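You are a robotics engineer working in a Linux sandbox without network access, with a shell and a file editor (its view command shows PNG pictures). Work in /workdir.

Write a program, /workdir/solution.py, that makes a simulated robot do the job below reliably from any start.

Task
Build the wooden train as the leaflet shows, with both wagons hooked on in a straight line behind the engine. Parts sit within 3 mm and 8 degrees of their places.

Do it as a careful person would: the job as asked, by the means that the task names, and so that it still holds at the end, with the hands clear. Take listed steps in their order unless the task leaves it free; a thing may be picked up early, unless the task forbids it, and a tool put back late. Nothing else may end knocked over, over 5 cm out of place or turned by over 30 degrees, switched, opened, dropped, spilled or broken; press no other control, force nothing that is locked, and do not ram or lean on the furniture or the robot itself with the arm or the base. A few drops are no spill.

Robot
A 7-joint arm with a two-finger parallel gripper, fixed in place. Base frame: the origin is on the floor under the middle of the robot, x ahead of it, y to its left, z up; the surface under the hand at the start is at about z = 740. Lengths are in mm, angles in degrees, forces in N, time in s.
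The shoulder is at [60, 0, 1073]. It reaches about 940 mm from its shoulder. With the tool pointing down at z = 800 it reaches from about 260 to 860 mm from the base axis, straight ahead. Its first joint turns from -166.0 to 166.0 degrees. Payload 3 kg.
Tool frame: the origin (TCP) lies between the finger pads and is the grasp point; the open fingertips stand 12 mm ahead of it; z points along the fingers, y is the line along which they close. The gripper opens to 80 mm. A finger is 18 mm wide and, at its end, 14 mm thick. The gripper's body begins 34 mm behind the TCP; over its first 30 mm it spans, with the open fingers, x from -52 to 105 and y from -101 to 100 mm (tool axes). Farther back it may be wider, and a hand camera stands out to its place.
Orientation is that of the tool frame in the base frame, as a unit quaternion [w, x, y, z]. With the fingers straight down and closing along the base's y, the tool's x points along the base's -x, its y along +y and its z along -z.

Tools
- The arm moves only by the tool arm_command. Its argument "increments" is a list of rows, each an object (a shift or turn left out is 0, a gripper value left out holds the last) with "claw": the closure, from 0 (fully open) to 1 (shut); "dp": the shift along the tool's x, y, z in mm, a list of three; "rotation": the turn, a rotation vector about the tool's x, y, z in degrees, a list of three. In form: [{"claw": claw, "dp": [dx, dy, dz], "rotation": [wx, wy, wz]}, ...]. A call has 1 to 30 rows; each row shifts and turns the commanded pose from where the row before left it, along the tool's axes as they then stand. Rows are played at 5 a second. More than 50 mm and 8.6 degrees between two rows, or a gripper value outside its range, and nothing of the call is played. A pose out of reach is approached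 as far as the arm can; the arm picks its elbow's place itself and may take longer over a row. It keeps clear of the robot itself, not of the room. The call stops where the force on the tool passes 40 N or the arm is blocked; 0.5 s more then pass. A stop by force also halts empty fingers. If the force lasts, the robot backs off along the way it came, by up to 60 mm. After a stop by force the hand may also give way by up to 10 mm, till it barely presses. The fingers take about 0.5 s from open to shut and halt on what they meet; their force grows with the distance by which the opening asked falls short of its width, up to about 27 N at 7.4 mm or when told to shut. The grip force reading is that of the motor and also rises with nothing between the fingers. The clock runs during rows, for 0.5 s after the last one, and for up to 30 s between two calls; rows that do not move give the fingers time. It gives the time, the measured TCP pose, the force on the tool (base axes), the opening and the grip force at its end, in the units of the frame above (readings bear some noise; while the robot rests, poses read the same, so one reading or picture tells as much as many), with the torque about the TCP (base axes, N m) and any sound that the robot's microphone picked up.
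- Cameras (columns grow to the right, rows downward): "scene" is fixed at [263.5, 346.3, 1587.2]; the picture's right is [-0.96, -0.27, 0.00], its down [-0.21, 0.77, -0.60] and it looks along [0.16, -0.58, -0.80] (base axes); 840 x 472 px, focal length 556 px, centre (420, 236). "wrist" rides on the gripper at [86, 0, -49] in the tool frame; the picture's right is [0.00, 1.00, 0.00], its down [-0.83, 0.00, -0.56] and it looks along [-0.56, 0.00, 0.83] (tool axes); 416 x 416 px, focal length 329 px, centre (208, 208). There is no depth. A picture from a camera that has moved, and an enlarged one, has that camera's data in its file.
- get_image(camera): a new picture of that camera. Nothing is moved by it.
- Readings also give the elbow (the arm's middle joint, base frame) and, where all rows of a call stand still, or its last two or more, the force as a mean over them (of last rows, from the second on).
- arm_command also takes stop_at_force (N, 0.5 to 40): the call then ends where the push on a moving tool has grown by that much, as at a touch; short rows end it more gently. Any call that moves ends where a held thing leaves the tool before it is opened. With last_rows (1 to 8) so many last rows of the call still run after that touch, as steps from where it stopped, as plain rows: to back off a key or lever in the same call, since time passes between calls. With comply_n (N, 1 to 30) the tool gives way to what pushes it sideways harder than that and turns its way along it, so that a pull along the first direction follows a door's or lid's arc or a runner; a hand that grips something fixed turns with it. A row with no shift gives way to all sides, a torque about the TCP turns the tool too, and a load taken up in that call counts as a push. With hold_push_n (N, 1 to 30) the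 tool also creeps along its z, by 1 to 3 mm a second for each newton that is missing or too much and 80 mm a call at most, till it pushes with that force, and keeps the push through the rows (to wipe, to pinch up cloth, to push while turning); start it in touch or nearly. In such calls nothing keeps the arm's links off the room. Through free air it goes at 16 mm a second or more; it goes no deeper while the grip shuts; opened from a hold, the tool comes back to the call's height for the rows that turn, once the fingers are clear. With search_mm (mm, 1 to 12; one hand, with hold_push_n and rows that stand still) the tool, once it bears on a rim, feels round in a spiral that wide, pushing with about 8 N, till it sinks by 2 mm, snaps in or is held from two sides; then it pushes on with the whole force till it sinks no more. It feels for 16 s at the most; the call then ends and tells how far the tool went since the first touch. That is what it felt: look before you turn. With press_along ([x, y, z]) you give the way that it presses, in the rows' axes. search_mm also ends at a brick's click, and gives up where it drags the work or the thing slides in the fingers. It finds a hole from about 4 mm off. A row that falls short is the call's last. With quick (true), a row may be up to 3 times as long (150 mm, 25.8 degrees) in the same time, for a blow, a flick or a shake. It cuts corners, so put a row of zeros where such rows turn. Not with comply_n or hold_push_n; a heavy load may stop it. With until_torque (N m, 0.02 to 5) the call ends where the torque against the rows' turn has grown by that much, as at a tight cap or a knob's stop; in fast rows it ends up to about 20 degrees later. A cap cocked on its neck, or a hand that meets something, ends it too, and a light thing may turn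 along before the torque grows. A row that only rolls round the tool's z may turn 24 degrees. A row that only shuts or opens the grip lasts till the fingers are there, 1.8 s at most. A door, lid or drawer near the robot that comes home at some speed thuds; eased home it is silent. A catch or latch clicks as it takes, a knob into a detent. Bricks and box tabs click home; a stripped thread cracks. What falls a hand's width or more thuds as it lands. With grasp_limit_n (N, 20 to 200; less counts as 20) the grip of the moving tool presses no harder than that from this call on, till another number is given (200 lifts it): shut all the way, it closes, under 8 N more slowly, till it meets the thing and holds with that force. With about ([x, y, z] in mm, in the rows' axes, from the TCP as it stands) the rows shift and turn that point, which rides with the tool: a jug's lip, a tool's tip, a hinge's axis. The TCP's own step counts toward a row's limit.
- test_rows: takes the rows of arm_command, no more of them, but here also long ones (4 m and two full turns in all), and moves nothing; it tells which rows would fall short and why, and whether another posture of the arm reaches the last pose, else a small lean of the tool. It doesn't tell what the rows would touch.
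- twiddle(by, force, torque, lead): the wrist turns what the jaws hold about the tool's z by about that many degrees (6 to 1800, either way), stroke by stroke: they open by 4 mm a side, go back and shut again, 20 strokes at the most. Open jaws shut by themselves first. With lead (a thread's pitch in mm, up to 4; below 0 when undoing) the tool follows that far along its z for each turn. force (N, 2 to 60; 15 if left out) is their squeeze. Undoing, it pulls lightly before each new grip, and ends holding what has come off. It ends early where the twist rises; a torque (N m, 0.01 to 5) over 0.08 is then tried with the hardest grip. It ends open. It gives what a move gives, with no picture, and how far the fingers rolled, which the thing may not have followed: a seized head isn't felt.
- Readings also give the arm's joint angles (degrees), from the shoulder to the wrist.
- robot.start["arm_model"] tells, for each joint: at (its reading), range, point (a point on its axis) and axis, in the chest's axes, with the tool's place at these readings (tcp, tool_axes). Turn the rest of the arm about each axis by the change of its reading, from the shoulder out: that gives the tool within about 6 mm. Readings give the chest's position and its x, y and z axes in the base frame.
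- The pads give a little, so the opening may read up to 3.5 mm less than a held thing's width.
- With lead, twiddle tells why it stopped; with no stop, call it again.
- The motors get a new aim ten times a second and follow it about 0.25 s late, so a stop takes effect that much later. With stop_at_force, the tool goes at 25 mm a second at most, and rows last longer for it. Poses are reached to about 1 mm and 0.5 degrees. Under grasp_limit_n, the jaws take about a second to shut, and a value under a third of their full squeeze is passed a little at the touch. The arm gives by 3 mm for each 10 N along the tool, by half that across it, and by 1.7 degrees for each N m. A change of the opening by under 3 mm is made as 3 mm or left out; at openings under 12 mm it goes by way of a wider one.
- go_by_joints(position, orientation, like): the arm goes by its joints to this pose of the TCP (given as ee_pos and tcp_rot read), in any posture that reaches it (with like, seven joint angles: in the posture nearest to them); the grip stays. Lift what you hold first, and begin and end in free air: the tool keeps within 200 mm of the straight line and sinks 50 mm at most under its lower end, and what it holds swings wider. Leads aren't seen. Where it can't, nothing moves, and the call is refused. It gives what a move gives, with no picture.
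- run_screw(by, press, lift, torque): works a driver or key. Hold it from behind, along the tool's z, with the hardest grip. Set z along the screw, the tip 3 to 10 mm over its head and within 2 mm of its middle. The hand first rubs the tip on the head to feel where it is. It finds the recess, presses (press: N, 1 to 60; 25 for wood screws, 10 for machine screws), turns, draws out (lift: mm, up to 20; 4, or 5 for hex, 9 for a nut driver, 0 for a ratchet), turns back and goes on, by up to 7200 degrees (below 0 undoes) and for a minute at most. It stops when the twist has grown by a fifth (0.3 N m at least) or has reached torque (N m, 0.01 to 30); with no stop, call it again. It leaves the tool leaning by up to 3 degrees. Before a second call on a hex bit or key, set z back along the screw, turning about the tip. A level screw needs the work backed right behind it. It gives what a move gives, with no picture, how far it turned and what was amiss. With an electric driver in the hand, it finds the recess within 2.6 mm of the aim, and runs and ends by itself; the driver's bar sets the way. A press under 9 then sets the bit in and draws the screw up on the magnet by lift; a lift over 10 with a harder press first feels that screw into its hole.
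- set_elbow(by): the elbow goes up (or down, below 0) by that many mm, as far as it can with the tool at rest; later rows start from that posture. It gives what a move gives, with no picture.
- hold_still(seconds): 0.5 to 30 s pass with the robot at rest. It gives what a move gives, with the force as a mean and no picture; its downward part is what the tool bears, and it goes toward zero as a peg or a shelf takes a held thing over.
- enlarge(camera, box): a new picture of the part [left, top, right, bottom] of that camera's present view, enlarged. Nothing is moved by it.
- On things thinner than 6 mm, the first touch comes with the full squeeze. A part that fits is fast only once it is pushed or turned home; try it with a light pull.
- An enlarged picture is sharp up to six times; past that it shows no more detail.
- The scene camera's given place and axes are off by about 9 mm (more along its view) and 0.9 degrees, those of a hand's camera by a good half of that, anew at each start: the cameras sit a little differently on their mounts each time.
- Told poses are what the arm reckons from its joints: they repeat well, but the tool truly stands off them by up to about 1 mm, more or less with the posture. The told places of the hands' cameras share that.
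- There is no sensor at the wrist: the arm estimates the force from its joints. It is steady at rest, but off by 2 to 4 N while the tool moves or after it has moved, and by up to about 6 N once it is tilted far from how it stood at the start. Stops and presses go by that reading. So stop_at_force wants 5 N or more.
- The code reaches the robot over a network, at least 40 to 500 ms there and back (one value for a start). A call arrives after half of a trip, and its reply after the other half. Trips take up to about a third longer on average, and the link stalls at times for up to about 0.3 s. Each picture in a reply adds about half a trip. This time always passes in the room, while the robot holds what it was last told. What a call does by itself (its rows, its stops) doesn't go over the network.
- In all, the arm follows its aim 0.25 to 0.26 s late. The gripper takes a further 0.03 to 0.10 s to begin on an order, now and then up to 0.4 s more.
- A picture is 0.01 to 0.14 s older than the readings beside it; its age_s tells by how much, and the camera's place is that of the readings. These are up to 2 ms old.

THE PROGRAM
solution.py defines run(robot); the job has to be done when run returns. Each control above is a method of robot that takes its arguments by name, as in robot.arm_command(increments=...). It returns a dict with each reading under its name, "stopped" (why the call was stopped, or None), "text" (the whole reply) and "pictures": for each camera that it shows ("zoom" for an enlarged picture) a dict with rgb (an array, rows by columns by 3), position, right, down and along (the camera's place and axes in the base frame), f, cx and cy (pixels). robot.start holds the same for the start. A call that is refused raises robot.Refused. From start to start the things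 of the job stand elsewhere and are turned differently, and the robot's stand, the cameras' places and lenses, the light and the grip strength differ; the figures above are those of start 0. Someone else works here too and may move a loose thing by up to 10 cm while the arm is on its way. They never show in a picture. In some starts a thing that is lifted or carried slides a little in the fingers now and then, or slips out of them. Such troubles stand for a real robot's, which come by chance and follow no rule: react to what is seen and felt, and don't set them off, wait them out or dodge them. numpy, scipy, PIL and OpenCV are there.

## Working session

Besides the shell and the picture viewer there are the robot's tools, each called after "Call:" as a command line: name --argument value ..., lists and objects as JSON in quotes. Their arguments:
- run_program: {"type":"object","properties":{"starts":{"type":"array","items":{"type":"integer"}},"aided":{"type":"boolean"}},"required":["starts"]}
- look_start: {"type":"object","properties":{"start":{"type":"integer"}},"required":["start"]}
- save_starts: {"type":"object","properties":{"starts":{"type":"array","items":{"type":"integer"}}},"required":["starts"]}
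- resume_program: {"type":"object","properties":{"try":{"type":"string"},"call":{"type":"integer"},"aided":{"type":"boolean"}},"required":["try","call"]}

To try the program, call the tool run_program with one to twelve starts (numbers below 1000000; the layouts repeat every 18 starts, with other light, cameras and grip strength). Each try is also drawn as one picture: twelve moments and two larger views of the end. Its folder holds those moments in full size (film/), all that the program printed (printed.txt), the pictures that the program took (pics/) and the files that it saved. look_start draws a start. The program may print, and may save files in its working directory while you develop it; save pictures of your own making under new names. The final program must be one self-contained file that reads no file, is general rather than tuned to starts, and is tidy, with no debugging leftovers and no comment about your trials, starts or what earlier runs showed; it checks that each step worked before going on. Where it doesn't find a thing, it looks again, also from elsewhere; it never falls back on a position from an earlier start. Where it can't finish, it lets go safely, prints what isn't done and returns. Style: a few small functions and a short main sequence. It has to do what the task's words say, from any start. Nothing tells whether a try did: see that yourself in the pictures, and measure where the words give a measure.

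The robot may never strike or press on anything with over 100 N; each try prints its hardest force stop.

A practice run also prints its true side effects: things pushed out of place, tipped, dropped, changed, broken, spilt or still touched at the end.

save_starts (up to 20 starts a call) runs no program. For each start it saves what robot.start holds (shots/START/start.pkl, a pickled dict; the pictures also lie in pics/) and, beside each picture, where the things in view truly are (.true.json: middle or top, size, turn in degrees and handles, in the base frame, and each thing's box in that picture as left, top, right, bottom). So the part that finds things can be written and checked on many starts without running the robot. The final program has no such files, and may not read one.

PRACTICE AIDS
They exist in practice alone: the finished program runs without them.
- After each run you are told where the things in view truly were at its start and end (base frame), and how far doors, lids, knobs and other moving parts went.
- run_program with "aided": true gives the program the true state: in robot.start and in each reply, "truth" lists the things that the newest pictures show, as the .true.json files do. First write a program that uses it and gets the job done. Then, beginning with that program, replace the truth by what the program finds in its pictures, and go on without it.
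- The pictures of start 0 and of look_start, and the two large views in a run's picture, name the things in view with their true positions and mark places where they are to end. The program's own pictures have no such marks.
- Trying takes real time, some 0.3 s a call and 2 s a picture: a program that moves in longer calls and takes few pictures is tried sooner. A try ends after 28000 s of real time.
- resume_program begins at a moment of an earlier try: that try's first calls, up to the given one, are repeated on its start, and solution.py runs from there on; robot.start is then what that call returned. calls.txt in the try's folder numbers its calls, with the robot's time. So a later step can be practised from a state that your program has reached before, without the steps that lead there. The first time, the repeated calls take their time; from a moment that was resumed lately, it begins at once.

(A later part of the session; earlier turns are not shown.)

```bash
cd /workdir && cat src/60_eyes.py src/70_job.py dev/tail.py dev/l.sh dev/build.sh dev/ed.py
```

```text
# ---------------------------------------------------------------- keeping track of things

class Hand:
    """The arm with its camera and what it holds, moving among the things of a layout."""

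    def __init__(self, robot):
        self.arm, self.layout = Arm(robot), Layout()
        self.sample = robot.start['pictures']['wrist']
        self.mount = inv(self.arm.tool) @ View(self.sample).told
        self.correction, self.tint = np.eye(4), None
        self.held, self.anchor, self.unsure = None, None, False
        overview = View(robot.start['pictures']['scene'])
        self.middle = polar(overview.ground(overview.centre))[0]

    @property
    def hold(self):
        """The held thing's pose in the tool frame."""
        return inv(self.held.grasp.tool)

    def view(self, picture, width):
        view = View(picture, self.correction, tint=self.tint)
        view.tool = view.told @ inv(self.mount)
        view.cover = [(fingers(round(width)), view.tool)]
        if self.held:
            self.measure_hold(view)
            view.cover.append(self.held.body)
        return view

    def look(self):
        return self.view(self.arm.picture(), self.arm.width)

    def take(self, thing, grasp):
        """Shut the fingers on a thing."""
        self.arm.jaws(0)
        width = self.arm.width
        if not 4 < width < grasp.width + 6:
            self.arm.jaws(grasp.opening)
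            raise Trouble(f'the fingers missed the {thing.name}')
        self.held, self.anchor, self.unsure = thing, inv(self.arm.tool) @ thing.pose, False
        self.anchor[1, 3] = inv(grasp.tool)[1, 3]
        thing.grasp = Grasp(inv(self.anchor), grasp.width if width > grasp.width - 5 else width)

    @property
    def dropped(self):
        return self.held and self.arm.width < 0.6 * self.held.grasp.width

    def measure_hold(self, view):
        """Measure how the held thing sits in the fingers: as it was taken, unless it has slid."""
        held, blockers = self.held, self.layout.bodies()
        if self.dropped:
            raise Trouble(f'the {held.name} has left the fingers')
        held.pose = view.tool @ self.hold
        shown, bare = (visible_edges(*held.body, view, bodies)[1] for bodies in (blockers, []))
        if shown < 0.6 * bare:
            return
        axes = spin(z=heading(spin(z=-90) @ view.tool @ spin(z=90)))

        def attempt(x, z, turn, spread):
            start = shift(*axes[:3, :3] @ (x, 0, z)) @ view.tool @ spin(y=turn) @ self.anchor
            T, support, _ = fit(held.shape, start, [view], blockers, spread, axes,
                                (4, 3, 2, 1.5, 1, 0.7, 0.7))
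            return support - 0.002 * (abs(x) + abs(z) + abs(turn)), T

        support, T = attempt(0, 0, 0, (0.1, 1, 0.5, 0.3, 0.3, 1))
        if support < 0.7 or max(differ(view.tool @ self.anchor, T)) > 2:
            slid, there = max((attempt(*start, (0.3, 1, 3, 0.5, 4, 1)) for start in
                               product((0, 6, -6), (0, -6, -12), (0, 10, -10))), key=lambda a: a[0])
            if slid > 0.5 and (slid > support + 0.08 or max(differ(view.tool @ self.anchor, T)) > 2):
                support, T, self.anchor = slid, there, inv(view.tool) @ there
        self.unsure = support < 0.5
        if not self.unsure:
            held.pose, held.grasp = T, Grasp(inv(T) @ view.tool, held.grasp.width)

    def let_go(self):
        self.arm.jaws(self.held.grasp.opening)
        self.held.grasp = self.held = None

    def boxes(self):
        """The hand and what it holds."""
        boxes = hand_boxes(max(self.arm.width, self.arm.opening))
        return np.vstack([boxes, bounds(self.held.shape, self.hold)]) if self.held else boxes

    def fits(self, T, least):
        clear = room(cloud(self.layout.bodies()), T, self.boxes(), least).min() >= least
        return clear and np.isfinite(strain(T))

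    def check(self, stopped):
        if stopped:
            raise Trouble(f'the arm stopped: {stopped}')

    def travel(self, T):
        way = route(self.arm.aim, T, cloud(self.layout.bodies()), self.boxes())
        self.check(self.arm.follow(way, rest=1))
        if self.arm.adrift or abs(self.arm.reply['joint angles'][2]) > 25:
            self.check(self.arm.jump(T))

    def close_in(self, T):
        """Go to a pose near by: straight if that is free, else across first and then down."""
        start, level = self.arm.aim, raised(T, self.arm.aim[2, 3] - T[2, 3])
        direct = line(start, T, 25)
        free = level[2, 3] < T[2, 3] + 30 or all(self.fits(step, 5) for step in direct[:-2])
        self.check(self.arm.follow(direct if free else line(start, level) + line(level, T, 25), rest=1))

    def rise(self, height):
        """Go straight up till the hand and what it holds are that high above the table."""
        lack = TABLE + height - lowest(self.arm.aim, self.boxes())
        while lack > 5 and np.isinf(strain(raised(self.arm.aim, lack))):
            lack -= 5
        if lack > 5:
            self.check(self.arm.move(raised(self.arm.aim, lack), 20))

    def viewpoint(self, point, distance, roll, lean):
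        """The tool pose from which the camera looks at a point, leaning about the fingers' line."""
        T = hand_pose(*polar(point), point[2], roll) @ spin(y=lean)
        return T @ shift(*-apply(self.mount, (0, 0, distance)))

    def sight(self, thing, T):
        """The share of a thing's edges that the camera would see with the tool at T."""
        view = View(self.sample)
        view.pose, view.cover = T @ self.mount @ self.correction, [(fingers(round(self.arm.width)), T)]
        view.cover += [(self.held.shape, T @ self.hold)] if self.held else []
        return visible_edges(*thing.body, view, self.layout.bodies(thing))[1]

    def vantage(self, thing, T):
        """A free tool pose not far over T from which a thing shows well."""
        forward, toward = (unit(v * (1, 1, 0)) for v in (-T[:3, 0], thing.pose[:3, 3] - T[:3, 3]))
        offsets = [35 * forward, 0 * forward, 70 * forward] + [d * toward for d in (60, 110, 160)]
        stands = [raised(shift(*offset) @ T, rise) for rise in (65, 110) for offset in offsets]
        merits = [min(self.sight(thing, stand), 0.6) - differ(stand, T)[0] / 1500 - 0.002 * i
                  if self.fits(stand, 15) else -9 for i, stand in enumerate(stands)]
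        return stands[np.argmax(merits)]

    def look_at(self, point, count, stands):
        """Views of a point from the first few of the stands (roll, lean, distance) that are free."""
        views = []
        for roll, lean, distance in stands:
            T = self.viewpoint(point, distance, roll, lean)
            if len(views) < count and lowest(T, self.boxes()) > TABLE + 100 and self.fits(T, 25):
                self.travel(T)
                views.append(self.look())
        return views

    def locate(self, thing, views):
        """Measure where a thing on the table stands, near to where it was."""
        blockers, best = self.layout.bodies(thing), (0.0, None)
        free = open_pixels(views[-1], blockers)
        for turn in (0, 180) if thing.loose and thing.kind.turn == 360 else (0,):
            start = thing.kind.grounded(thing.pose @ spin(z=turn))
            T, support, _ = fit(thing.shape, start, views, blockers, (3, 3, 0.5, 0.1, 0.1, 3),
                                reaches=(5, 4, 2.5, 1.5, 1, 0.7))
            match = overlap(thing.kind.colour, thing.shape, T, views[-1], free)[0]
            if support > 0.5 and match > 0.45 and support + match > best[0]:
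                best = support + match, T
        if best[1] is None:
            raise Trouble(f'the {thing.name} is not where it was')
        thing.pose = best[1]

    def watch(self, view):
        """See that no loose thing has come to stand near the hand."""
        layout = self.layout
        colours = {thing.kind.colour for thing in layout.things if thing.loose}
        for place in strangers(view, colours, layout.bodies()):
            if norm(place[:2] - view.tool[:2, 3]) < 170 and layout.outside(place[None, :2])[0] < 0:
                raise Trouble('something is in the way')

    def astray(self, carrier, views):
        """The parts of a vehicle that the views should show in their seats, but don't."""
        found = []
        for part, seat in carrier.load:
            others = [(p.shape, carrier.pose @ s) for p, s in carrier.load if p is not part]
            others += self.layout.bodies(carrier) + [(carrier.kind.shape, carrier.pose)]
            looks = [presence(part, carrier.pose @ seat, view, others) for view in views]
            looks = [look for look in looks if look]
            if looks and np.any(np.mean(looks, 0) < (0.25, 0.42)):
                found.append(part)
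        return found

    def inspect(self, carrier):
        """Measure a vehicle from several sides, and see that its parts sit in their seats."""
        side = heading(carrier.pose) - polar(carrier.pose[:3, 3])[0] + 90
        rolls = sorted(((side + turn + 135) % 360 - 135 for turn in (0, 180, 50, 230, -50, 130)),
                       key=lambda roll: abs(np.sin(np.radians(roll - side))))
        views = self.look_at(apply(carrier.pose, (0, 0, 50)), 3,
                             [(roll, lean, 210) for lean in (0, 25) for roll in rolls])
        if not views:
            raise Trouble(f'cannot look at the {carrier.name}')
        self.locate(carrier, views)
        astray = self.astray(carrier, views)
        for part in astray:
            self.layout.detach(part, carrier)
        if astray:
            raise Trouble(f'not in its seat: {", ".join(part.name for part in astray)}')

    def sweep(self, span):
        """Pictures of the table from high up, in two arcs round the base."""
        side, pictures = (1 if polar(self.arm.aim[:3, 3])[0] < self.middle else -1), []
        for radius, lean, step, way in ((400, -30, 25, side), (620, -14, 15, -side)):
            for azimuth in np.linspace(-span, span, 1 + round(2 * span / step)):
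                T = hand_pose(self.middle + way * azimuth, radius, 1060, 0, lean)
                if self.arm.aim[2, 3] < 1000:
                    self.travel(T)
                else:
                    self.check(self.arm.jump(T))
                pictures.append((self.arm.picture(), self.arm.width))
        if self.tint is None:
            self.tint = commonest_tint([picture for picture, _ in pictures])
        return [self.view(*entry) for entry in pictures]

    def calibrate(self, engine, survey):
        """Look at the engine from all sides to learn where the camera truly sits on the hand."""
        fixtures, views, poses = self.layout.fixtures, [], []
        for stand in ((-80, 0, 200), (-20, 25, 260), (40, 0, 160), (100, -15, 220), (170, 15, 200),
                      (0, -10, 170), (70, 25, 200), (-60, 20, 170), (20, 15, 200), (130, 25, 240)):
            for view in self.look_at(apply(engine.pose, (0, 0, 40)), len(views) < 5, [stand]):
                rough = [T for T in guesses(engine, np.eye(4), view, open_pixels(view, fixtures))
                         if max(differ(T, engine.pose)) < 30]
                fits = [fit(engine.shape, T, [view], [], (5, 5, 3, 1, 1, 4), reaches=(7, 5, 4, 3, 2))
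                        for T in rough + [engine.pose]]
                T, support, _ = max(fits, key=lambda entry: entry[1])
                if support > 0.7:
                    views, poses = views + [view], poses + [T]
        if len(views) < 3:
            raise Trouble('the engine does not show from close by')
        T, correction, miss = reconcile(engine.shape, poses, views)
        if miss > 4:
            raise Trouble('the views of the engine disagree')
        engine.pose, self.correction = calibrate(engine.shape, T, correction, views, fixtures)
        for view in survey:
            view.pose = view.told @ self.correction
        return views

    def spot(self, thing, views, rests):
        """Note where a missing thing is, if the views show it."""
        found = find(thing, views, self.layout.bodies(), rests)
        if found and found[0][0] > 0.55:
            self.layout.found(thing, found[0][1])
        return thing not in self.layout.missing

    def search(self, thing, views):
        """Look from close by at the places where the views seem to show a missing thing."""
        found = find(thing, views, self.layout.bodies(), thing.kind.rests)
        leads = [apply(T, thing.shape.centre) for score, T in found if score > 0.45]
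        for _ in range(2):
            if leads:
                close = self.look_at(leads[0], 3, [(roll, lean, 170 + thing.shape.radius)
                                                   for lean in (5, 25, -15) for roll in (0, 90, -80, 170)])
                if self.spot(thing, close or views, thing.kind.rests):
                    return
                leads = [lead for lead in leads if norm(lead - leads[0]) > 40]

    def survey(self, span):
        """Find the leaflet and the parts."""
        self.layout = layout = Layout()
        views = self.sweep(span)
        layout.fixtures.append((leaflet(), find_leaflet(leaflet(), views)[0]))
        if not self.spot(layout.missing[0], views, [np.eye(4)]):
            raise Trouble('cannot find the engine')
        views += self.calibrate(layout.things[0], views)
        stand = find_leaflet(leaflet(), views)[0]
        layout.fixtures[-1] = leaflet(), stand
        for thing in list(layout.missing):
            self.spot(thing, views, [np.eye(4)])
        corners = apply(stand, [(0, -210, 0), (0, 210, 0)])
        layout.area = ConvexHull(np.vstack([cloud([t.body for t in layout.things]), corners])[:, :2])

    def review(self, point):
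        """Look round a point, and then farther afield, till every part is accounted for."""
        layout, views = self.layout, []
        for span in (0, 45, 75):
            views += self.sweep(span) if span else self.look_at(point, 3, (
                (0, 15, 340), (70, 20, 340), (-70, 20, 340), (0, 0, 340), (140, 30, 340)))
            for thing in [t for t in layout.things if t is not self.held]:
                blockers = layout.bodies(thing)
                frees = [open_pixels(view, blockers) for view in views]
                score, shown = likeness(thing.kind.colour, *thing.body, views, frees, blockers)
                if shown > 0.5 and score < 0.55:
                    layout.lose(thing)
            for thing in list(layout.missing):
                self.search(thing, views)
            if not any(thing.kind.grips for thing in layout.missing):
                return
        raise Trouble(f'cannot find: {", ".join(thing.name for thing in layout.missing)}')


# ---------------------------------------------------------------- the job

def approach(hand, mark, place, wary):
    """Bring the tool to place(), which follows the mark as it is measured in each new picture."""
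    views = []
    for _ in range(4):
        views.append(hand.look())
        if mark and hand.sight(mark, hand.arm.tool) > 0.25:
            before = mark.pose
            hand.locate(mark, views[:1] + views[1:][-1:])
            if max(differ(before, mark.pose)) > 8:
                raise Trouble(f'the {mark.name} has moved')
        if wary and len(views) == 1:
            hand.watch(views[0])
        distance, angle = differ(hand.arm.aim, place())
        if distance < 2 and angle < 1.5:
            break
        hand.close_in(place())
    return place()


def descend(arm, above, depth):
    """Go straight down from a pose close by, till a touch; returns the way that was left."""
    arm.follow([above] + line(above, raised(above, -depth), 4), stop_at_force=7)
    return arm.aim[2, 3] - above[2, 3] + depth


def pick(hand, move, wary):
    arm, thing, grasp = hand.arm, move.thing, move.grasp
    thing.pose = move.start
    over = bounds(*thing.body)[0, 1, 2] - (thing.pose @ grasp.tool)[2, 3] + 24

    def place():
        return raised(thing.pose @ grasp.tool, over)

    arm.jaws(grasp.opening)
    hand.travel(raised(place(), 55))
    above = approach(hand, thing, place, wary)
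    grasp.cost += 10
    if descend(arm, above, over) > 2.5:
        raise Trouble(f'the fingers met something on their way down to the {thing.name}')
    hand.take(thing, grasp)
    hand.check(arm.move(raised(arm.aim, 45), 20, rest=1))
    hand.look()
    grasp.cost -= 10 * (not hand.unsure)


def lower(hand, mark, goal, entry, press, wary):
    """Put the held thing down at goal(), from `entry` above it; True if it got there."""
    above = approach(hand, mark, lambda: raised(goal(), entry + 6) @ inv(hand.hold), wary)
    if mark and (hand.unsure or np.isinf(hand.held.grasp.bother(goal(), cloud(hand.layout.bodies()), 0))):
        raise Trouble(f'the {hand.held.name} has slid too far in the fingers')
    descend(hand.arm, above, entry + 6 + press)
    hand.look()
    return hand.held.pose[2, 3] - goal()[2, 3] < 2.5


def release(hand, rise):
    hand.let_go()
    hand.check(hand.arm.move(raised(hand.arm.aim, rise), 25, rest=1))


def park(hand, goal, wary):
    thing = hand.held
    hand.travel(raised(goal, 60) @ inv(hand.hold))
    if not (lower(hand, None, lambda: goal, 14, 3, wary) or hand.unsure):
        raise Trouble(f'the {thing.name} met something on its way down to the table')
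    release(hand, 80)
    hand.locate(thing, [hand.look()])


def mount(hand, goal, wary):
    layout, thing, step = hand.layout, hand.held, hand.layout.todo[0]
    _, name, place, entry = STEPS[step]
    carrier = layout.named(name)[0]
    seat = inv(carrier.pose) @ goal
    press = 0.5 if thing.kind.turn < 360 and abs(place[0]) > 50 else 4
    hand.travel(hand.vantage(carrier, raised(goal, entry + 6) @ inv(hand.hold)))
    for attempt in range(3):
        if lower(hand, carrier, lambda: carrier.pose @ seat, entry, press, wary and not attempt):
            break
        gap = hand.held.pose[2, 3] - goal[2, 3]
        hand.check(hand.arm.move(raised(hand.arm.aim, entry + 25 - gap), 10, rest=1))
    else:
        raise Trouble(f'the {thing.name} does not go into its seat')
    layout.attach(step, thing, carrier, seat)
    release(hand, entry + 55)
    view = hand.look()
    hand.locate(thing if thing.kind.turn == 360 else carrier, [view])
    if hand.astray(carrier, [view]):
        hand.inspect(carrier)


def advance(hand, wary):
    """Put the next part on the train, or move one that is in the way."""
    if hand.held:
        park(hand, hand.layout.parking(hand.held).goal, wary)
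    else:
        move, final = hand.layout.next_move()
        pick(hand, move, wary)
        (mount if final else park)(hand, move.goal, wary)


def recover(hand):
    """Get clear after a trouble, and see where things are now."""
    place, held = np.r_[hand.arm.tool[:2, 3], TABLE], hand.held
    hand.rise(110)
    if hand.dropped:
        hand.layout.lose(held)
        hand.let_go()
    if not hand.held:
        hand.arm.jaws(80)
    hand.review(place)


def finish(hand):
    """Look the whole train over."""
    for name in ('milk wagon', 'goods wagon', 'engine'):
        hand.inspect(hand.layout.named(name)[0])


def run(robot):
    hand, setbacks, troubled = Hand(robot), 0, False
    while setbacks < 6:
        try:
            if hand.layout.area is None:
                hand.survey(45 + 15 * min(setbacks, 2))
            elif troubled or any(thing.kind.grips for thing in hand.layout.missing):
                recover(hand)
            if hand.layout.todo:
                advance(hand, not troubled)
            else:
                finish(hand)
                break
            troubled = False
        except Trouble:
            setbacks, troubled = setbacks + 1, True
    hand.rise(150)


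# ======== dev tail
import pickle as _pk, time as _tm, traceback as _tb, sys as _sys
_LOG=open('log.txt','w'); _H=[None]; _N=[0]; _CALLS=[0]; _STORE=[]
def _log(*a):
    h=_H[0]; _LOG.write(f"[{_CALLS[0]} t{h.arm.reply['t'] if h else 0:.0f}] "+' '.join(str(x) for x in a)+'\n'); _LOG.flush()
def _f(T,d=1): return np.round(twist(T),d).tolist()
def _wrap(owner,name,after=None,before=None):
    g=globals(); old=getattr(owner,name) if owner else g[name]
    def new(*a,**k):
        c=before(*a,**k) if before else None
        r=old(*a,**k)
        if after: after(r,c,*a,**k)
        return r
    setattr(owner,name,new) if owner else g.__setitem__(name,new)
class _Rob:
    def __init__(s,r): s.r=r; s.start=r.start; s.Refused=r.Refused; s.truth=None
    def __getattr__(s,n):
        f=getattr(s.r,n)
        def g(**k):
            _CALLS[0]+=1; r=f(**k)
            if 'truth' in r: s.truth=r['truth']
            if r.get('stopped') and 'as was asked' not in r['stopped']: _log('STOPPED',n,r['stopped'],r.get('force'),r.get('grip_width'))
            for l in r['text'].split('\n'):
                if 'sound' in l or 'heard' in l: _log('SOUND',l)
            return r
        return g
_fits=[]; _ovs=[]
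_wrap(None,'fit',lambda r,c,*a,**k:_fits.append(r))
_wrap(None,'overlap',lambda r,c,*a,**k:_ovs.append(r[0]))
_wrap(None,'find',lambda r,c,t,vs,*a,**k:_log('  find',t.name,len(vs),[(round(float(s),2),*np.round(T[:3,3]).astype(int).tolist(),round(heading(T)),t.kind.rest(T)) for s,T in r[:3]]))
_wrap(Layout,'lose',lambda r,c,l,t:_log('  LOST',t.name))
def _looked(v,c,h,*a):
    _N[0]+=1
    _STORE.append(dict(n=_N[0],call=_CALLS[0],rgb=cv2.imencode('.png',np.asarray(a[0]['rgb']))[1],cam={k:x for k,x in a[0].items() if k!='rgb'},width=a[1],done=len(h.layout.placed),
        things=[(t.name,t.pose,[(p.name,s) for p,s in t.load]) for t in h.layout.things],held=h.held and h.held.name,hold=h.hold if h.held else None,missing=[t.name for t in h.layout.missing],D=h.correction,tint=h.tint,mount=h.mount,fix=[T for _,T in h.layout.fixtures],truth=h.arm.robot.truth))
_wrap(Hand,'view',None,lambda h,*a:_looked(None,None,h,*a))
_wrap(Hand,'view',lambda v,c,h,*a:setattr(v,'n',_N[0]))
_wrap(Hand,'measure_hold',lambda r,c,h,v:_log(f'  hold v{_N[0]}',_f(inv(h.anchor)@h.hold),'SLID '+str(_f(inv(c)@h.anchor)) if c is not h.anchor else '',f'sup {max(f[1] for f in _fits):.2f}/{_fits[0][1]:.2f} n {len(_fits)} sh {_fits[0][2]:.2f} w {h.arm.width}' if _fits else 'hidden'),lambda h,v:(_fits.clear(),h.anchor)[1])
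_wrap(Hand,'locate',lambda r,c,h,t,vs:_log(f'  locate {t.name} v{[v.n for v in vs]}',_f(inv(c)@t.pose),'sup',[round(float(f[1]),2) for f in _fits],'ov',[round(float(o),2) for o in _ovs],f'sh {_fits[0][2]:.2f}'),lambda h,t,vs:(_fits.clear(),_ovs.clear(),t.pose)[2])
_wrap(Hand,'calibrate',lambda r,c,h,*a:_log('calibrated',len(r),_f(h.correction,2)))
_wrap(Hand,'survey',lambda r,c,h,*a:_log('surveyed',[(t.name,*np.round(t.pose[:2,3]).astype(int).tolist()) for t in h.layout.things]))
_wrap(Layout,'next_move',lambda r,c,l:_log('MOVE',l.todo[0],r[0].thing.name,'seat' if r[1] else 'PARK',f'cost {r[0].cost:.0f}','grip',np.round(r[0].grasp.tool[:3,3]).tolist(),r[0].grasp.width,'from',hand_terms(r[0].start@r[0].grasp.tool).round().tolist(),'to',hand_terms(r[0].goal@r[0].grasp.tool).round().tolist()))
_wrap(Arm,'move',lambda r,c,arm,T,*a,**k:_log('  move',_f(inv(c)@T),'err',_f(inv(T)@arm.tool),'F',arm.reply['force'],k.get('stop_at_force','')),lambda arm,*a,**k:arm.aim)
_wrap(None,'descend',lambda r,c,arm,T,d:_log('  descend',round(d,1),f'TOUCH {r:.1f}' if r>0.01 else '','fix',_f(inv(c)@T),'err',_f(inv(raised(T,-d))@arm.tool),'F',arm.reply['force']),lambda arm,*a:arm.aim)
_wrap(None,'lower',lambda r,c,h,m,g,*a:_log('  lowered',r,h.held.name,_f(inv(g())@h.held.pose)))
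_prs=[]
_wrap(None,'presence',lambda r,c,p,*a:r and _prs.append(f'{p.name[:6]} {r[0]:.2f}/{r[1]:.2f}'))
_wrap(Hand,'astray',lambda r,c,h,t,vs:_log('  load',[v.n for v in vs],', '.join(_prs)),lambda *a:_prs.clear())
_wrap(None,'reconcile',lambda r,c,*a:_log('  reconcile',round(r[2],2)))
_wrap(None,'strangers',lambda r,c,*a:r and _log('  strangers',np.round(r).tolist()))
_wrap(None,'finish',lambda r,c,h:_log('FINAL',[_f(inv(a.pose@shift(154))@b.pose) for a,b in zip(*[[h.layout.named(n)[0] for n in ns] for ns in (('engine','goods wagon'),('goods wagon','milk wagon'))])]))
_wrap(Layout,'parking',lambda r,c,l,t,*a:_log('  parking',r.thing.name,round(r.cost),_f(r.goal)))
_wrap(Hand,'close_in',lambda r,c,h,T:_log('  close',_f(inv(c)@T),'err',_f(inv(T)@h.arm.tool)),lambda h,T:h.arm.aim)
_wrap(Arm,'jaws',lambda r,c,arm,o:_log('  jaws',o,arm.width,arm.reply['grip_force']))
_wrap(Hand,'travel',lambda r,c,h,T:_log('  travel',hand_terms(T).round().tolist(),'err',_f(inv(T)@h.arm.tool),'j',h.arm.reply['joint angles']))
_wrap(Hand,'__init__',lambda r,c,h,*a:_H.__setitem__(0,h))
_TR=[]
_wrap(Trouble,'__init__',lambda r,c,e,*a:(_TR.append(f'{len(_H[0].layout.placed)}:'+a[0][:50]),_log('TROUBLE',*a,f'v{_N[0]}',[round(float(f[1]),2) for f in _fits[-2:]],np.round(_ovs[-2:],2).tolist())))
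_run=run
def run(robot):
    t=_tm.time(); c=_tm.process_time()
    try: _run(_Rob(robot))
    except Exception: _log(_tb.format_exc()); print('CRASH',_tb.format_exc()[-300:])
    _log('END',len(_H[0].layout.placed),f'real {_tm.time()-t:.0f} cpu {_tm.process_time()-c:.0f}'); print('done',len(_H[0].layout.placed),f'real {_tm.time()-t:.0f} cpu {_tm.process_time()-c:.0f}',_TR[:8])
    _pk.dump(_STORE,open('views.pkl','wb'))
#!/bin/sh
# l.sh RUN [from [to]] : condensed log
awk -v a=${2:-0} -v b=${3:-99999} '{n=substr($1,2)+0; if (n>=a && n<=b || substr($1,1,1)!="[") print}' /workdir/runs/$1/log.txt | sed 's/\.0\([],]\)/\1/g; s/-0\([],]\)/0/g; s/, /,/g; s/np.float64//g; s/  */ /g' | cut -c1-${W:-170}
#!/bin/sh
# dev/build.sh [final]
cd /workdir
if [ "$1" = final ]; then cat src/*.py > solution.py; else cat src/*.py dev/tail.py > solution.py; fi
python3 -m py_compile solution.py
def sub(path, old, new, all=False):
    path='/workdir/'+path; s=open(path).read()
    assert s.count(old)>=1 and (all or s.count(old)==1), (path, s.count(old), old)
    open(path,'w').write(s.replace(old,new))
def between(path, a, b, new):
    path='/workdir/'+path; s=open(path).read()
    i=s.index(a); j=s.index(b,i+1) if b else len(s)
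    open(path,'w').write(s[:i]+new+s[j:])
```

```bash
cd /workdir && grep -n "TROUBLE\|strangers\|FINAL\|END" runs/053_start13/log.txt | cut -c1-170; cat dev/show.py; cat dev/load.py; cat dev/exp_head.py | head -60; ls runs/053_start13 | head -20
```

```text
32:[39 t68] TROUBLE the boiler is not where it was v19 [0.04] [0.03]
94:[94 t158]   strangers [[254.0, 228.0, 750.0]]
102:[101 t167] TROUBLE the arm stopped: stopped in row 4: the held thing left the tool; the commanded pose is now the measured one v42 [0.72] [0.89]
218:[207 t334] TROUBLE the churn is not where it was v82 [0.89] [0.44]
303:[285 t448]   strangers [[673.0, 501.0, 750.0], [658.0, 549.0, 750.0]]
327:[304 t477]   strangers [[677.0, 497.0, 750.0], [657.0, 573.0, 750.0]]
397:[360 t563]   strangers [[673.0, 500.0, 750.0], [661.0, 542.0, 750.0]]
398:[360 t563] TROUBLE something is in the way v139 [0.82] [0.88]
472:[426 t660]   strangers [[687.0, 487.0, 750.0]]
540:[484 t732] TROUBLE the churn is not where it was v186 [0.83] [0.36]
551:[497 t754] TROUBLE the churn is not where it was v191 [0.86] [0.35]
553:[498 t757] END 14 real 770 cpu 51
# show.py RUN n1 n2 ... : overlays of stored views (model as it was at the NEXT stored view)
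exec(open('/workdir/dev/load.py').read())
K=catalogue(); LEAF=leaflet()
def stored(run): return pickle.load(open(f'/workdir/runs/{run}/views.pkl','rb'))
def rebuild(S,n,after=True):
    e=S[n-1]; nx=S[min(n,len(S)-1)] if after else e
    v=View(dict(e['cam'],rgb=cv2.imdecode(e['rgb'],-1)),nx['D'],tint=nx['tint']); v.tool=v.told@inv(e['mount']); v.cover=[(fingers(round(e['width'])),v.tool)]
    B=[]
    for name,T,load in nx['things']:
        if name==e['held'] and (name!='churn' or norm(T[:3,3]-v.tool[:3,3])<120): continue
        B+=[(K[name].shape,T)]+[(K[p].shape,T@s) for p,s in load]
    H=(K[e['held']].shape,v.tool@(nx['hold'] if nx['held']==e['held'] else e['hold'])) if e['held'] else None
    return v,B,H,e
if __name__=='__main__' and len(sys.argv)>2:
    S=stored(sys.argv[1]); ims=[]; k=float(os.environ.get('K',1))
    for a in sys.argv[2:]:
        n=int(a.rstrip('rc')); v,B,H,e=rebuild(S,n)
        im=cv2.resize(show_colours(v),None,fx=k,fy=k) if a[-1]=='c' else overlay(v,[] if a[-1]=='r' else B+([H] if H else []),k)
        cv2.putText(im,a,(4,18),0,0.6,(0,255,255),2); ims.append(im)
    montage(ims,min(len(ims),int(os.environ.get('C',4))),'/workdir/dev/a.png')
import glob,pickle,json,time,sys,os
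for f in sorted(glob.glob('/workdir/src/*.py')): exec(compile(open(f).read(),f,'exec'))
NAMES={'toy engine':'engine','red boiler block':'boiler','black chimney':'chimney','yellow steam dome':'dome','yellow cab block':'cab','black cab roof':'roof','goods wagon':'goods wagon','orange long block':'orange block','white round block':'white ring','teal long block':'teal block','yellow round block':'yellow ring','green plank':'plank','milk wagon':'milk wagon','toy milk churn':'churn','orange tail lamp':'lamp'}
def true_pose(t): return pose((*t['centre'][:2],740),(0,0,t['yaw']))@shift({'toy engine':-14.5}.get(t['name'],0))
def overlay(view,bodies,k=1,blockers=True):
    im=cv2.resize(view.image[...,::-1].astype('u1'),None,fx=k,fy=k,interpolation=cv2.INTER_CUBIC)
    for i,(sh,T) in enumerate(bodies):
        ch,_=visible_edges(sh,T,view,[b for j,b in enumerate(bodies) if j!=i and blockers])
        for p in view.project(apply(T,sh.edge[ch])): cv2.circle(im,tuple(((p+0.5)*k*16-8).astype(int)),10,(255,0,255),-1,cv2.LINE_AA,4)
    return im
def montage(ims,cols,name):
    ims=list(ims)+[np.zeros_like(ims[0])]*(-len(ims)%cols)
    cv2.imwrite(name,np.vstack([np.hstack(ims[i:i+cols]) for i in range(0,len(ims),cols)]))
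PAL=np.array([(128,128,128),(0,0,255),(0,128,255),(100,170,220),(0,255,255),(0,200,0),(200,200,0),(255,0,0),(255,255,255),(0,0,0)],'f4')
def show_colours(v):
    c=v.colours.copy(); c[3]*=0.9; c[0]*=0.9
    k=c.argmax(0); m=c.max(0)[...,None]
    return (PAL[k]*m+(1-m)*np.array([160,60,160])).astype('u1')
def survey_data(n): return pickle.load(open(f'/workdir/runs/008_start{n}/data.pkl','rb'))
def draw_layout(L,extra=(),S=0.6,tools=()):
    c=L.area.points.mean(0); im=np.full((600,700,3),170,'u1')
    px=lambda p:np.c_[350-(p[:,1]-c[1])*S,300-(p[:,0]-c[0])*S].round().astype('i4')
    cv2.polylines(im,[px(L.area.points[L.area.vertices])],True,(0,0,0),1)
    for sh,T in L.bodies():
        for col,cs in sorted(zip(sh.colours,sh.corners),key=lambda x:x[1][:,2].max()): cv2.fillConvexPoly(im,cv2.convexHull(px(apply(T,cs))),PAL[COLOURS.index(col)].tolist())
    for sh,T in extra:
        for cs in sh.corners: cv2.polylines(im,[cv2.convexHull(px(apply(T,cs)))],True,(255,0,255),1)
    for T,bx in tools:
        for b in bx[:8]: cv2.polylines(im,[cv2.convexHull(px(apply(T,box(*b.T))))],True,(0,80,0),1)
    return im
import numpy as np
from scipy.spatial.transform import Rotation
class X:
    def __init__(s,robot):
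        s.robot=robot; r=robot.arm_command(increments=[{}]); w,x,y,z=r['tcp_rot']; s.R=Rotation.from_quat([x,y,z,w]).as_matrix(); s.r=r
    def go(s,v,**k): s.r=s.robot.arm_command(increments=[{'dp':(s.R.T@np.array(v,float)).tolist()},{}],**k); return s.r
    def jaws(s,o,**k): s.r=s.robot.arm_command(increments=[{'claw':1-o/80}],**k); return s.r
    def where(s,tag):
        T=s.robot.get_image(camera='wrist')['truth']; r=s.r
        c=[[int(x) for x in t['centre']] for n in ('black chimney','yellow steam dome') for t in T if t['name']==n]
        ok=len(c)==2 and abs(c[0][2]-820)<6 and abs(c[1][2]-813)<3
        print(tag,r['ee_pos'],r['grip_width'],r['grip_force'],c,'' if ok else 'POP'); return ok
    def note(s,tag):
        r=s.r; g=lambda n:next(([*map(int,t['centre']),int(t['yaw'])] for t in r['truth'] if t['name']==n),None)
        c=g('black chimney'); s.L=getattr(s,'L',[])+[f"{tag} w{r['grip_width']} g{r['grip_force']} F{r['force']} ch{c}"]
        d=g('yellow steam dome'); s.L[-1]+=f' dome{d}'; ok=c and abs(c[2]-820)<5 and d and abs(d[2]-813)<3
        if not ok: print('\n'.join(s.L[-3:]),'POP')
        return ok
    def free(s):
        s.robot.get_image(camera='wrist')
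        for o in (21,24,37): s.jaws(o)
        return s.note('first')
    def cycles(s,tag,n,side=1.0,up=0.0,steps=(37,),seed=0,shut=0,**k):
        rng=np.random.default_rng(seed)
        for i in range(n):
            s.jaws(shut,**k); s.note('shut'); w=s.r['grip_width'],s.r['grip_force']; v=np.r_[rng.uniform(-side,side,2),rng.uniform(0,up)]
            if side or up: s.go(v); s.note(v.round(1))
            for o in steps: s.jaws(o)
            if not s.note(f'{tag} {i}'): return False
            if side or up: s.go(-v)
        print(tag,n,'fine, width',w); return True
    def fixed(s,tag,n,fwd,lat,up=0,steps=(37,)):
        a=np.radians(68); v=np.r_[fwd*np.array([np.cos(a),np.sin(a)])+lat*np.array([np.sin(a),-np.cos(a)]),up]
        for i in range(n):
            v[:2]*=-1
            s.jaws(0); s.note('shut'); p=np.array(s.r['ee_pos']); s.go(v); s.note(f"{v.round(1)} moved {(s.r['ee_pos']-p).round(1)}")
            for o in steps: s.jaws(o)
            if not s.note(f'{tag} {i}'): return False
            if up: s.go((0,0,-up))
        print(tag,n,'fine'); return True
    def turn(s,rv,about=(0,0,0)):
        n=int(np.abs(rv).max()/8)+1
        s.r=s.robot.arm_command(increments=[{'rotation':(np.array(rv,float)/n).tolist()}]*n+[{}],about=list(about))
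        s.R=s.R@Rotation.from_rotvec(rv,degrees=True).as_matrix()
    def pic(s):
        import cv2
        return cv2.cvtColor(np.asarray(s.robot.get_image(camera='wrist')['pictures']['wrist']['rgb']),cv2.COLOR_RGB2GRAY).astype(np.float32)
    def dshift(s,a,b):
        import cv2
        M=np.eye(2,3,dtype=np.float32); g=lambda i:cv2.GaussianBlur(i[10:200,40:380],(0,0),1.5)
        try: M=cv2.findTransformECC(g(a),g(b),M,cv2.MOTION_TRANSLATION)[1]
        except Exception: return None
        return (M[:,2]/6.3).astype(float).round(2).tolist()
    def P(s):
        p=s.robot.get_image(camera='wrist')['pictures']['wrist']; C=np.c_[p['right'],p['down'],p['along']]
        return np.array(p['position'])+C@np.array([0,27,140.])
    def step(s,v): s.r=s.robot.arm_command(increments=[{'dp':(s.R.T@np.array(v,float)).tolist()}])
    def servo(s,h,tol=0.3,ztol=0.4,n=14):
        for k in range(n):
            e=h-s.P()
calls.txt
film
film.png
log.txt
pics
printed.txt
solution.py
views.pkl
```

```bash
cd /workdir && for s in 13 14; do echo == $s; awk '/MOVE 3 dome/{f=1} f&&n<26{print; n++}' runs/053_start$s/log.txt | sed 's/\.0\([],]\)/\1/g; s/-0\([],]\)/0/g; s/, /,/g; s/np.float64//g; s/  */ /g' | cut -c1-150; done
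```

```text
== 13
[137 t232] MOVE 3 dome seat cost 35 grip [0,0,26] 22 from [68,684,766,98,0 0] to [41,629,822,97,0,0]
[138 t233] jaws 35 35.3 0.0
[140 t238] travel [68,684,853,98,0 0] err [-0.1,0.1,-0.5,-0.1,-0.1,-0.1] j [68.9,38.8,-1.6,95.1,1.6,46.2,-98.7]
[141 t238] locate dome v[57] [-1,0.3,0.3,0 0,-0.1] sup [1] ov [0.91] sh 1.00
[142 t240] close [1,0.3,54.7,0,0,0.1] err [0.1,-0.4,-0.8,-0.1,-0.1,-0.1]
[143 t240] locate dome v[57,58] [0,0.1,-0.4,0 0,-0.4] sup [0.97] ov [0.92] sh 1.00
[144 t243] descend 32.0 fix [0 0.1,0.4,0,0,0.4] err [-0.3,-0.2,0.3,-0.1,-0.1,-0.1] F [1.5,0.2,-1.3]
[145 t244] jaws 0 20.8 39.0
[146 t246] move [0,0 -45,0 0 0] err [0.3,-0.1,0.3,-0.1,-0.1,-0.1] F [0.2,1.1,-2.8] 
[147 t246] hold v59 [0.1,-0.1,-0.7,0 -0.1,0] sup 0.91/0.91 n 1 sh 0.69 w 20.8
[148 t250] travel [41,629,907,97,0 0] err [0.1,0.3,-0.6,0.1,0.1,-0.1] j [51.9,25.6,-11.8,109.2,7.2,45.9,-102.1]
[149 t250] hold v60 [0.1,-0.2,-0.9,-0.1,-0.1,0 sup 0.91/0.91 n 1 sh 0.69 w 20.8
[149 t250] locate engine v[60] [0 0.1,-0.5,0,0,0.1] sup [0.81] ov [0.92] sh 0.90
[150 t252] close [0.3,-0.1,65.4,0 0 -0.1] err [-0.1,-0.1,-0.2,0.1,0.1,0
[151 t252] hold v61 [0 0.1,-0.7,0.2,0 0] sup 0.82/0.82 n 1 sh 0.69 w 20.8
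[151 t252] locate engine v[60,61] [0.2,-0.1,0,0 0 0] sup [0.82] ov [0.95] sh 0.90
[152 t255] descend 24 TOUCH 4.3 fix [0.1,-0.2,0.1,0.2,-0.1,0] err [0.2,-0.9,-4.3,-0.1,0.2,-0.1] F [-0.1,1.7,-0.6]
[153 t255] hold v62 [0 0.1,-0.7,0.2,0 0] hidden
[153 t255] lowered True dome [0.6,-0.9,-0.1,0.1,0.1,0]
[154 t256] jaws 35 34.6 0.1
[155 t258] move [-0.3,-0.1,-69,0 0,0] err [-0.2,0.4,0.3,-0.1,0.2,-0.1] F [1,1,-3.7] 
[156 t258] locate engine v[63] [0.2,0.1,0.4,0.1,0.1,-0.2] sup [0.75] ov [0.89] sh 0.90
[156 t258] load [63] boiler 0.81/0.86,cab 0.92/0.96,roof 0.75/0.97,dome 0.74/0.66
[156 t258] MOVE 4 chimney seat cost 3 grip [0,0,37] 24 from [42,716,777,167,0 0] to [44,626,832,94,0 0]
[157 t259] jaws 37 38.0 0.2
[159 t263] travel [42,716,864,167,0 0] err [-0.1,-0.5,0.3,-0.2,-0.1,0.2] j [39.7,43.4,2.6,85.3,-2.5,51.5,-165.5]
== 14
[92 t168] MOVE 3 dome seat cost 72 grip [0,0,26] 22 from [59,631,766,76,-6,-23] to [51,611,821,87,-1,-24]
[93 t171] jaws 35 34.6 0.1
[95 t175] travel [59,631,853,76,-6,-23] err [-0.4,0.2,-0.2,0.2,0,0 j [84.4,37.2,-22.8,102.3,-11.5,51.5,-62.5]
[96 t175] locate dome v[39] [0.5,0.9,0.1,0,0 -0.5] sup [1] ov [0.92] sh 1.00
[97 t178] close [-22.8,0.9,49.9,-0.2,0 0.5] err [-0.1,0.7,-0.3,0.1,0.1,-0.2]
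[98 t178] locate dome v[39,40] [0 0.1,-0.1,0,0 0.4] sup [0.97] ov [0.92] sh 1.00
[99 t182] descend 32.0 fix [0 0.1,0.1,0.1,0 -0.3] err [-0.2,0.2,-0.6,0 0.1,0.2] F [-0.8,1.5,-0.5]
[100 t183] jaws 0 21.0 23.8
[101 t185] move [18.3,0,-41.1,0 0 0 err [-0.1,0,-0.2,0 0.1,0.2] F [-0.8,-0.1,-2.4] 
[102 t185] hold v41 [0,-0.2,-0.1,0,-0.1,0 sup 0.91/0.91 n 1 sh 0.40 w 21.0
[104 t189] travel [52,611,907,87,-1,-24] err [-0.1,0.3,-0.5,0,-0.2,0.2] j [78.5,26.6,-23.4,110.9,-17.8,49.6,-69]
[105 t189] hold v42 [-0.1,-0.2,-0.4,0,0,0] sup 0.88/0.88 n 1 sh 0.40 w 21.0
[105 t189] locate engine v[42] [0.3,-0.5,0.4,0 0 0.1] sup [0.81] ov [0.93] sh 0.93
[106 t191] close [-26.2,0.5,58.7,0,-0.1,0 err [-0.4,0.1,-0.1,0,-0.1,0.2]
[107 t191] hold v43 [0 -0.2,-0.6,0,0 -0.1] sup 0.91/0.91 n 1 sh 0.40 w 21.0
[107 t191] locate engine v[42,43] [-0.1,0.1,-0.3,0,0.1,0 sup [0.8] ov [0.96] sh 0.93
[108 t195] descend 24 TOUCH 3.4 fix [0,0 0.1,0.1,0 -0.1] err [0.9,0 -3.4,-0.2,-0.2,0.3] F [-1.9,-0.8,2.2]
[109 t195] hold v44 [0 -0.2,-0.6,0,0 -0.1] hidden
[109 t195] lowered True dome [1.2,0.5,-0.2,0.1,-0.2,-0.3]
[110 t196] jaws 35 35.1 0.1
[111 t198] move [28.2,-0.1,-63,0 0 0 err [-0.4,0.2,-0.8,0 -0.1,0.3] F [-1.8,-1.5,-1.6] 
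[112 t198] locate engine v[45] [0.2,0.3,-0.1,0,0 -0.3] sup [0.72] ov [0.87] sh 1.00
[112 t198] load [45] boiler 0.91/0.92,roof 0.84/0.96,dome 0.00/0.06
[114 t205] travel [51,579,914,-3,0,0 err [-0.1,-0.2,-0.5,-0.1,0 0.2] j [50.4,17.1,1,120.8,-0.3,42,3.4]
[117 t214] travel [51,643,914,177,0 0] err [-0.6,-0.7,-0.6,0,-0.4,-0.2] j [49.5,26.5,1.7,105.6,-1,48.1,-176.8]
[119 t220] travel [49,589,914,49,0,0] err [-0.7,0.7,-0.2,0.1,0.1,0 j [68.2,19.8,-19.7,118.2,9.4,43.5,-55.6]
```

```bash
cd /workdir && grep -n "load \[" runs/053_start13/log.txt | head -8 | cut -c1-200; K=1 C=4 python3 dev/show.py 053_start13 63r 70r 71r 139r && echo ok
```

```text
66:[71 t126]   load [32] boiler 0.83/0.85
89:[90 t152]   load [39] boiler 0.86/0.86, cab 0.94/0.98
139:[137 t232]   load [56] boiler 0.80/0.95, cab 0.98/1.00, roof 0.86/0.95
162:[156 t258]   load [63] boiler 0.81/0.86, cab 0.92/0.96, roof 0.75/0.97, dome 0.74/0.66
185:[175 t283]   load [70] boiler 0.82/0.91, roof 0.86/0.98, dome 0.77/0.64, chimne 0.46/0.41
190:[183 t303]   load [71, 72, 73] boiler 0.74/0.88, boiler 0.86/0.94, boiler 0.79/0.92, cab 0.61/0.93, cab 0.62/0.95, cab 0.88/0.91, roof 0.79/0.92, roof 0.79/0.90, roof 0.78/0.97, dome 0.67/0.39, do
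268:[254 t405]   load [100] cab 0.89/0.97
313:[292 t458]   load [114] orange 0.68/0.97
ok
```

View /workdir/dev/a.png

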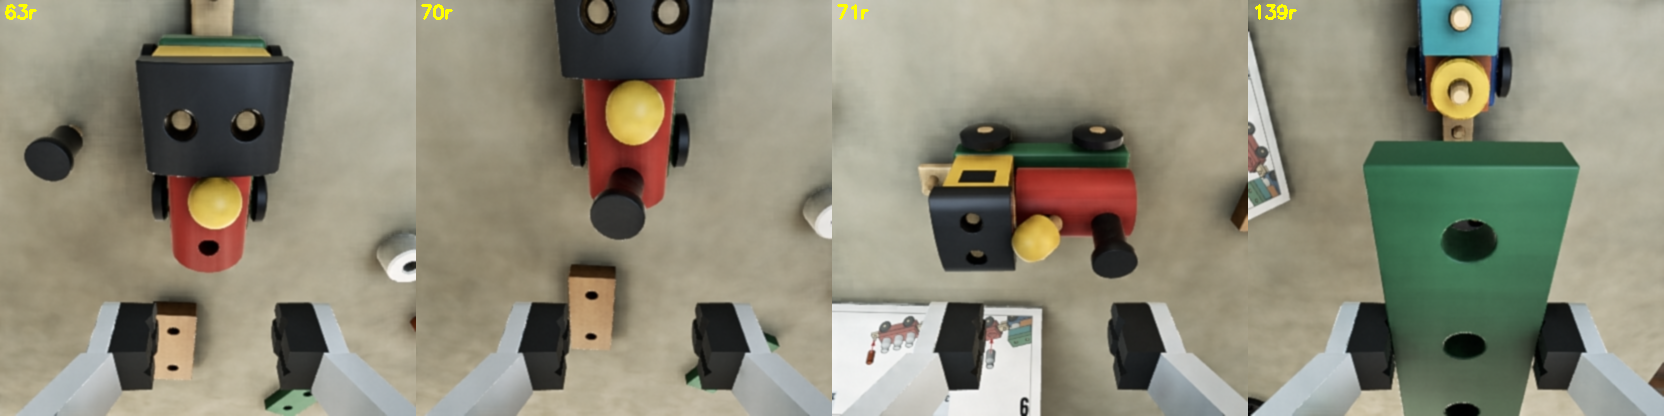

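```bash
cd /workdir && python3 -c "
import json
d=json.load(open('shots/20/pics/'+sorted(__import__('os').listdir('shots/20/pics'))[2])) if 0 else None
import glob
f=sorted(glob.glob('shots/20/**/*scene*.true.json',recursive=True))[0]
print(f); print(json.dumps(json.load(open(f)))[:700])"; cat dev/t_seat.py; sed -n 395,400p runs/053_start13/log.txt | cut -c1-200; K=1 C=4 python3 dev/show.py 053_start13 139 139c 186 186c
```

```text
shots/20/pics/000_scene.true.json
{"time_s": 0.0, "things": [{"name": "toy engine", "centre": [491.0, 361.0, 787.0], "size": [145.0, 52.0, 71.0], "yaw": -55.0, "tilt": 0, "foot_top_z": [752.0, 823.0], "box": [362, 187, 412, 235]}, {"name": "red boiler block", "centre": [527.0, 485.0, 760.0], "size": [70.0, 44.0, 40.0], "yaw": 176.0, "tilt": 0, "foot_top_z": [740.0, 780.0], "box": [393, 169, 427, 191]}, {"name": "black chimney", "centre": [450.0, 596.0, 762.0], "size": [24.0, 24.0, 45.0], "yaw": 71.0, "tilt": 0, "foot_top_z": [740.0, 785.0], "box": [375, 141, 386, 161]}, {"name": "yellow steam dome", "centre": [279.0, 499.0, 757.0], "size": [22.0, 22.0, 34.0], "yaw": -47.0, "tilt": 0, "foot_top_z": [740.0, 774.0], "box": [296
__name__='x'; exec(open('/workdir/dev/show.py').read())
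for run in sys.argv[1:]:
    S=stored(run); print(run,len(S)); st=[]; res={}
    for n in range(16,len(S)):
        v,B,H,e=rebuild(S,n); nx=S[n]
        if H: v.cover.append(H)
        if v.eye[2]>1000: continue
        fix=[(LEAF,nx['fix'][-1])]
        s=[p for p in strangers(v,B+fix) if norm(p[:2]-v.tool[:2,3])<200]
        if s: st.append((n,e['held'],[(p[:2].round().tolist(),COLOURS[v.colours[:,int(v.project(p)[1]),int(v.project(p)[0])].argmax()]) for p in s]))
        for name,T,load in nx['things']:
            for p,seat in load:
                if p==e['held']: continue
                Tp=T@seat; others=[b for b in B if not np.allclose(b[1],Tp)]
                r=presence(Thing(p,K[p]),Tp,v,others)
                if r: res.setdefault(p,[]).append(f'{n}:{r[0]:.1f}/{r[1]:.1f}'.replace('0.','.'))
    print(' strangers',st)
    for p in res: print(' ',p,' '.join(x for x in res[p] if p in('dome','chimney') or float(x.split(':')[1].split('/')[0])<.6 or float(x.split('/')[1])<.55),f'({len(res[p])})')
[360 t563]   hold v139 [-0.5, 0.0, 0.3, 0.1, -0.7, 0.4]  sup 0.98/0.98 n 1 sh 0.71 w 39.6
[360 t563]   locate goods wagon v[139] [0.7, 0.0, 0.2, 0.1, -0.1, -0.1] sup [0.82] ov [0.88] sh 0.54
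[360 t563]   strangers [[673.0, 500.0, 750.0], [661.0, 542.0, 750.0]]
[360 t563] TROUBLE something is in the way v139 [0.82] [0.88]
[361 t568]   travel [33.0, 605.0, 991.0, 0.0, -15.0, -0.0] err [-0.3, -0.2, -0.2, 0.2, 0.0, -0.3] j [51.1, 24.3, -20.5, 96.5, 7.8, 75.8, -5.4]
[362 t568]   hold v140 [-0.6, -0.1, 0.3, -0.1, -0.5, 0.3]  sup 0.91/0.91 n 1 sh 0.71 w 39.6
```

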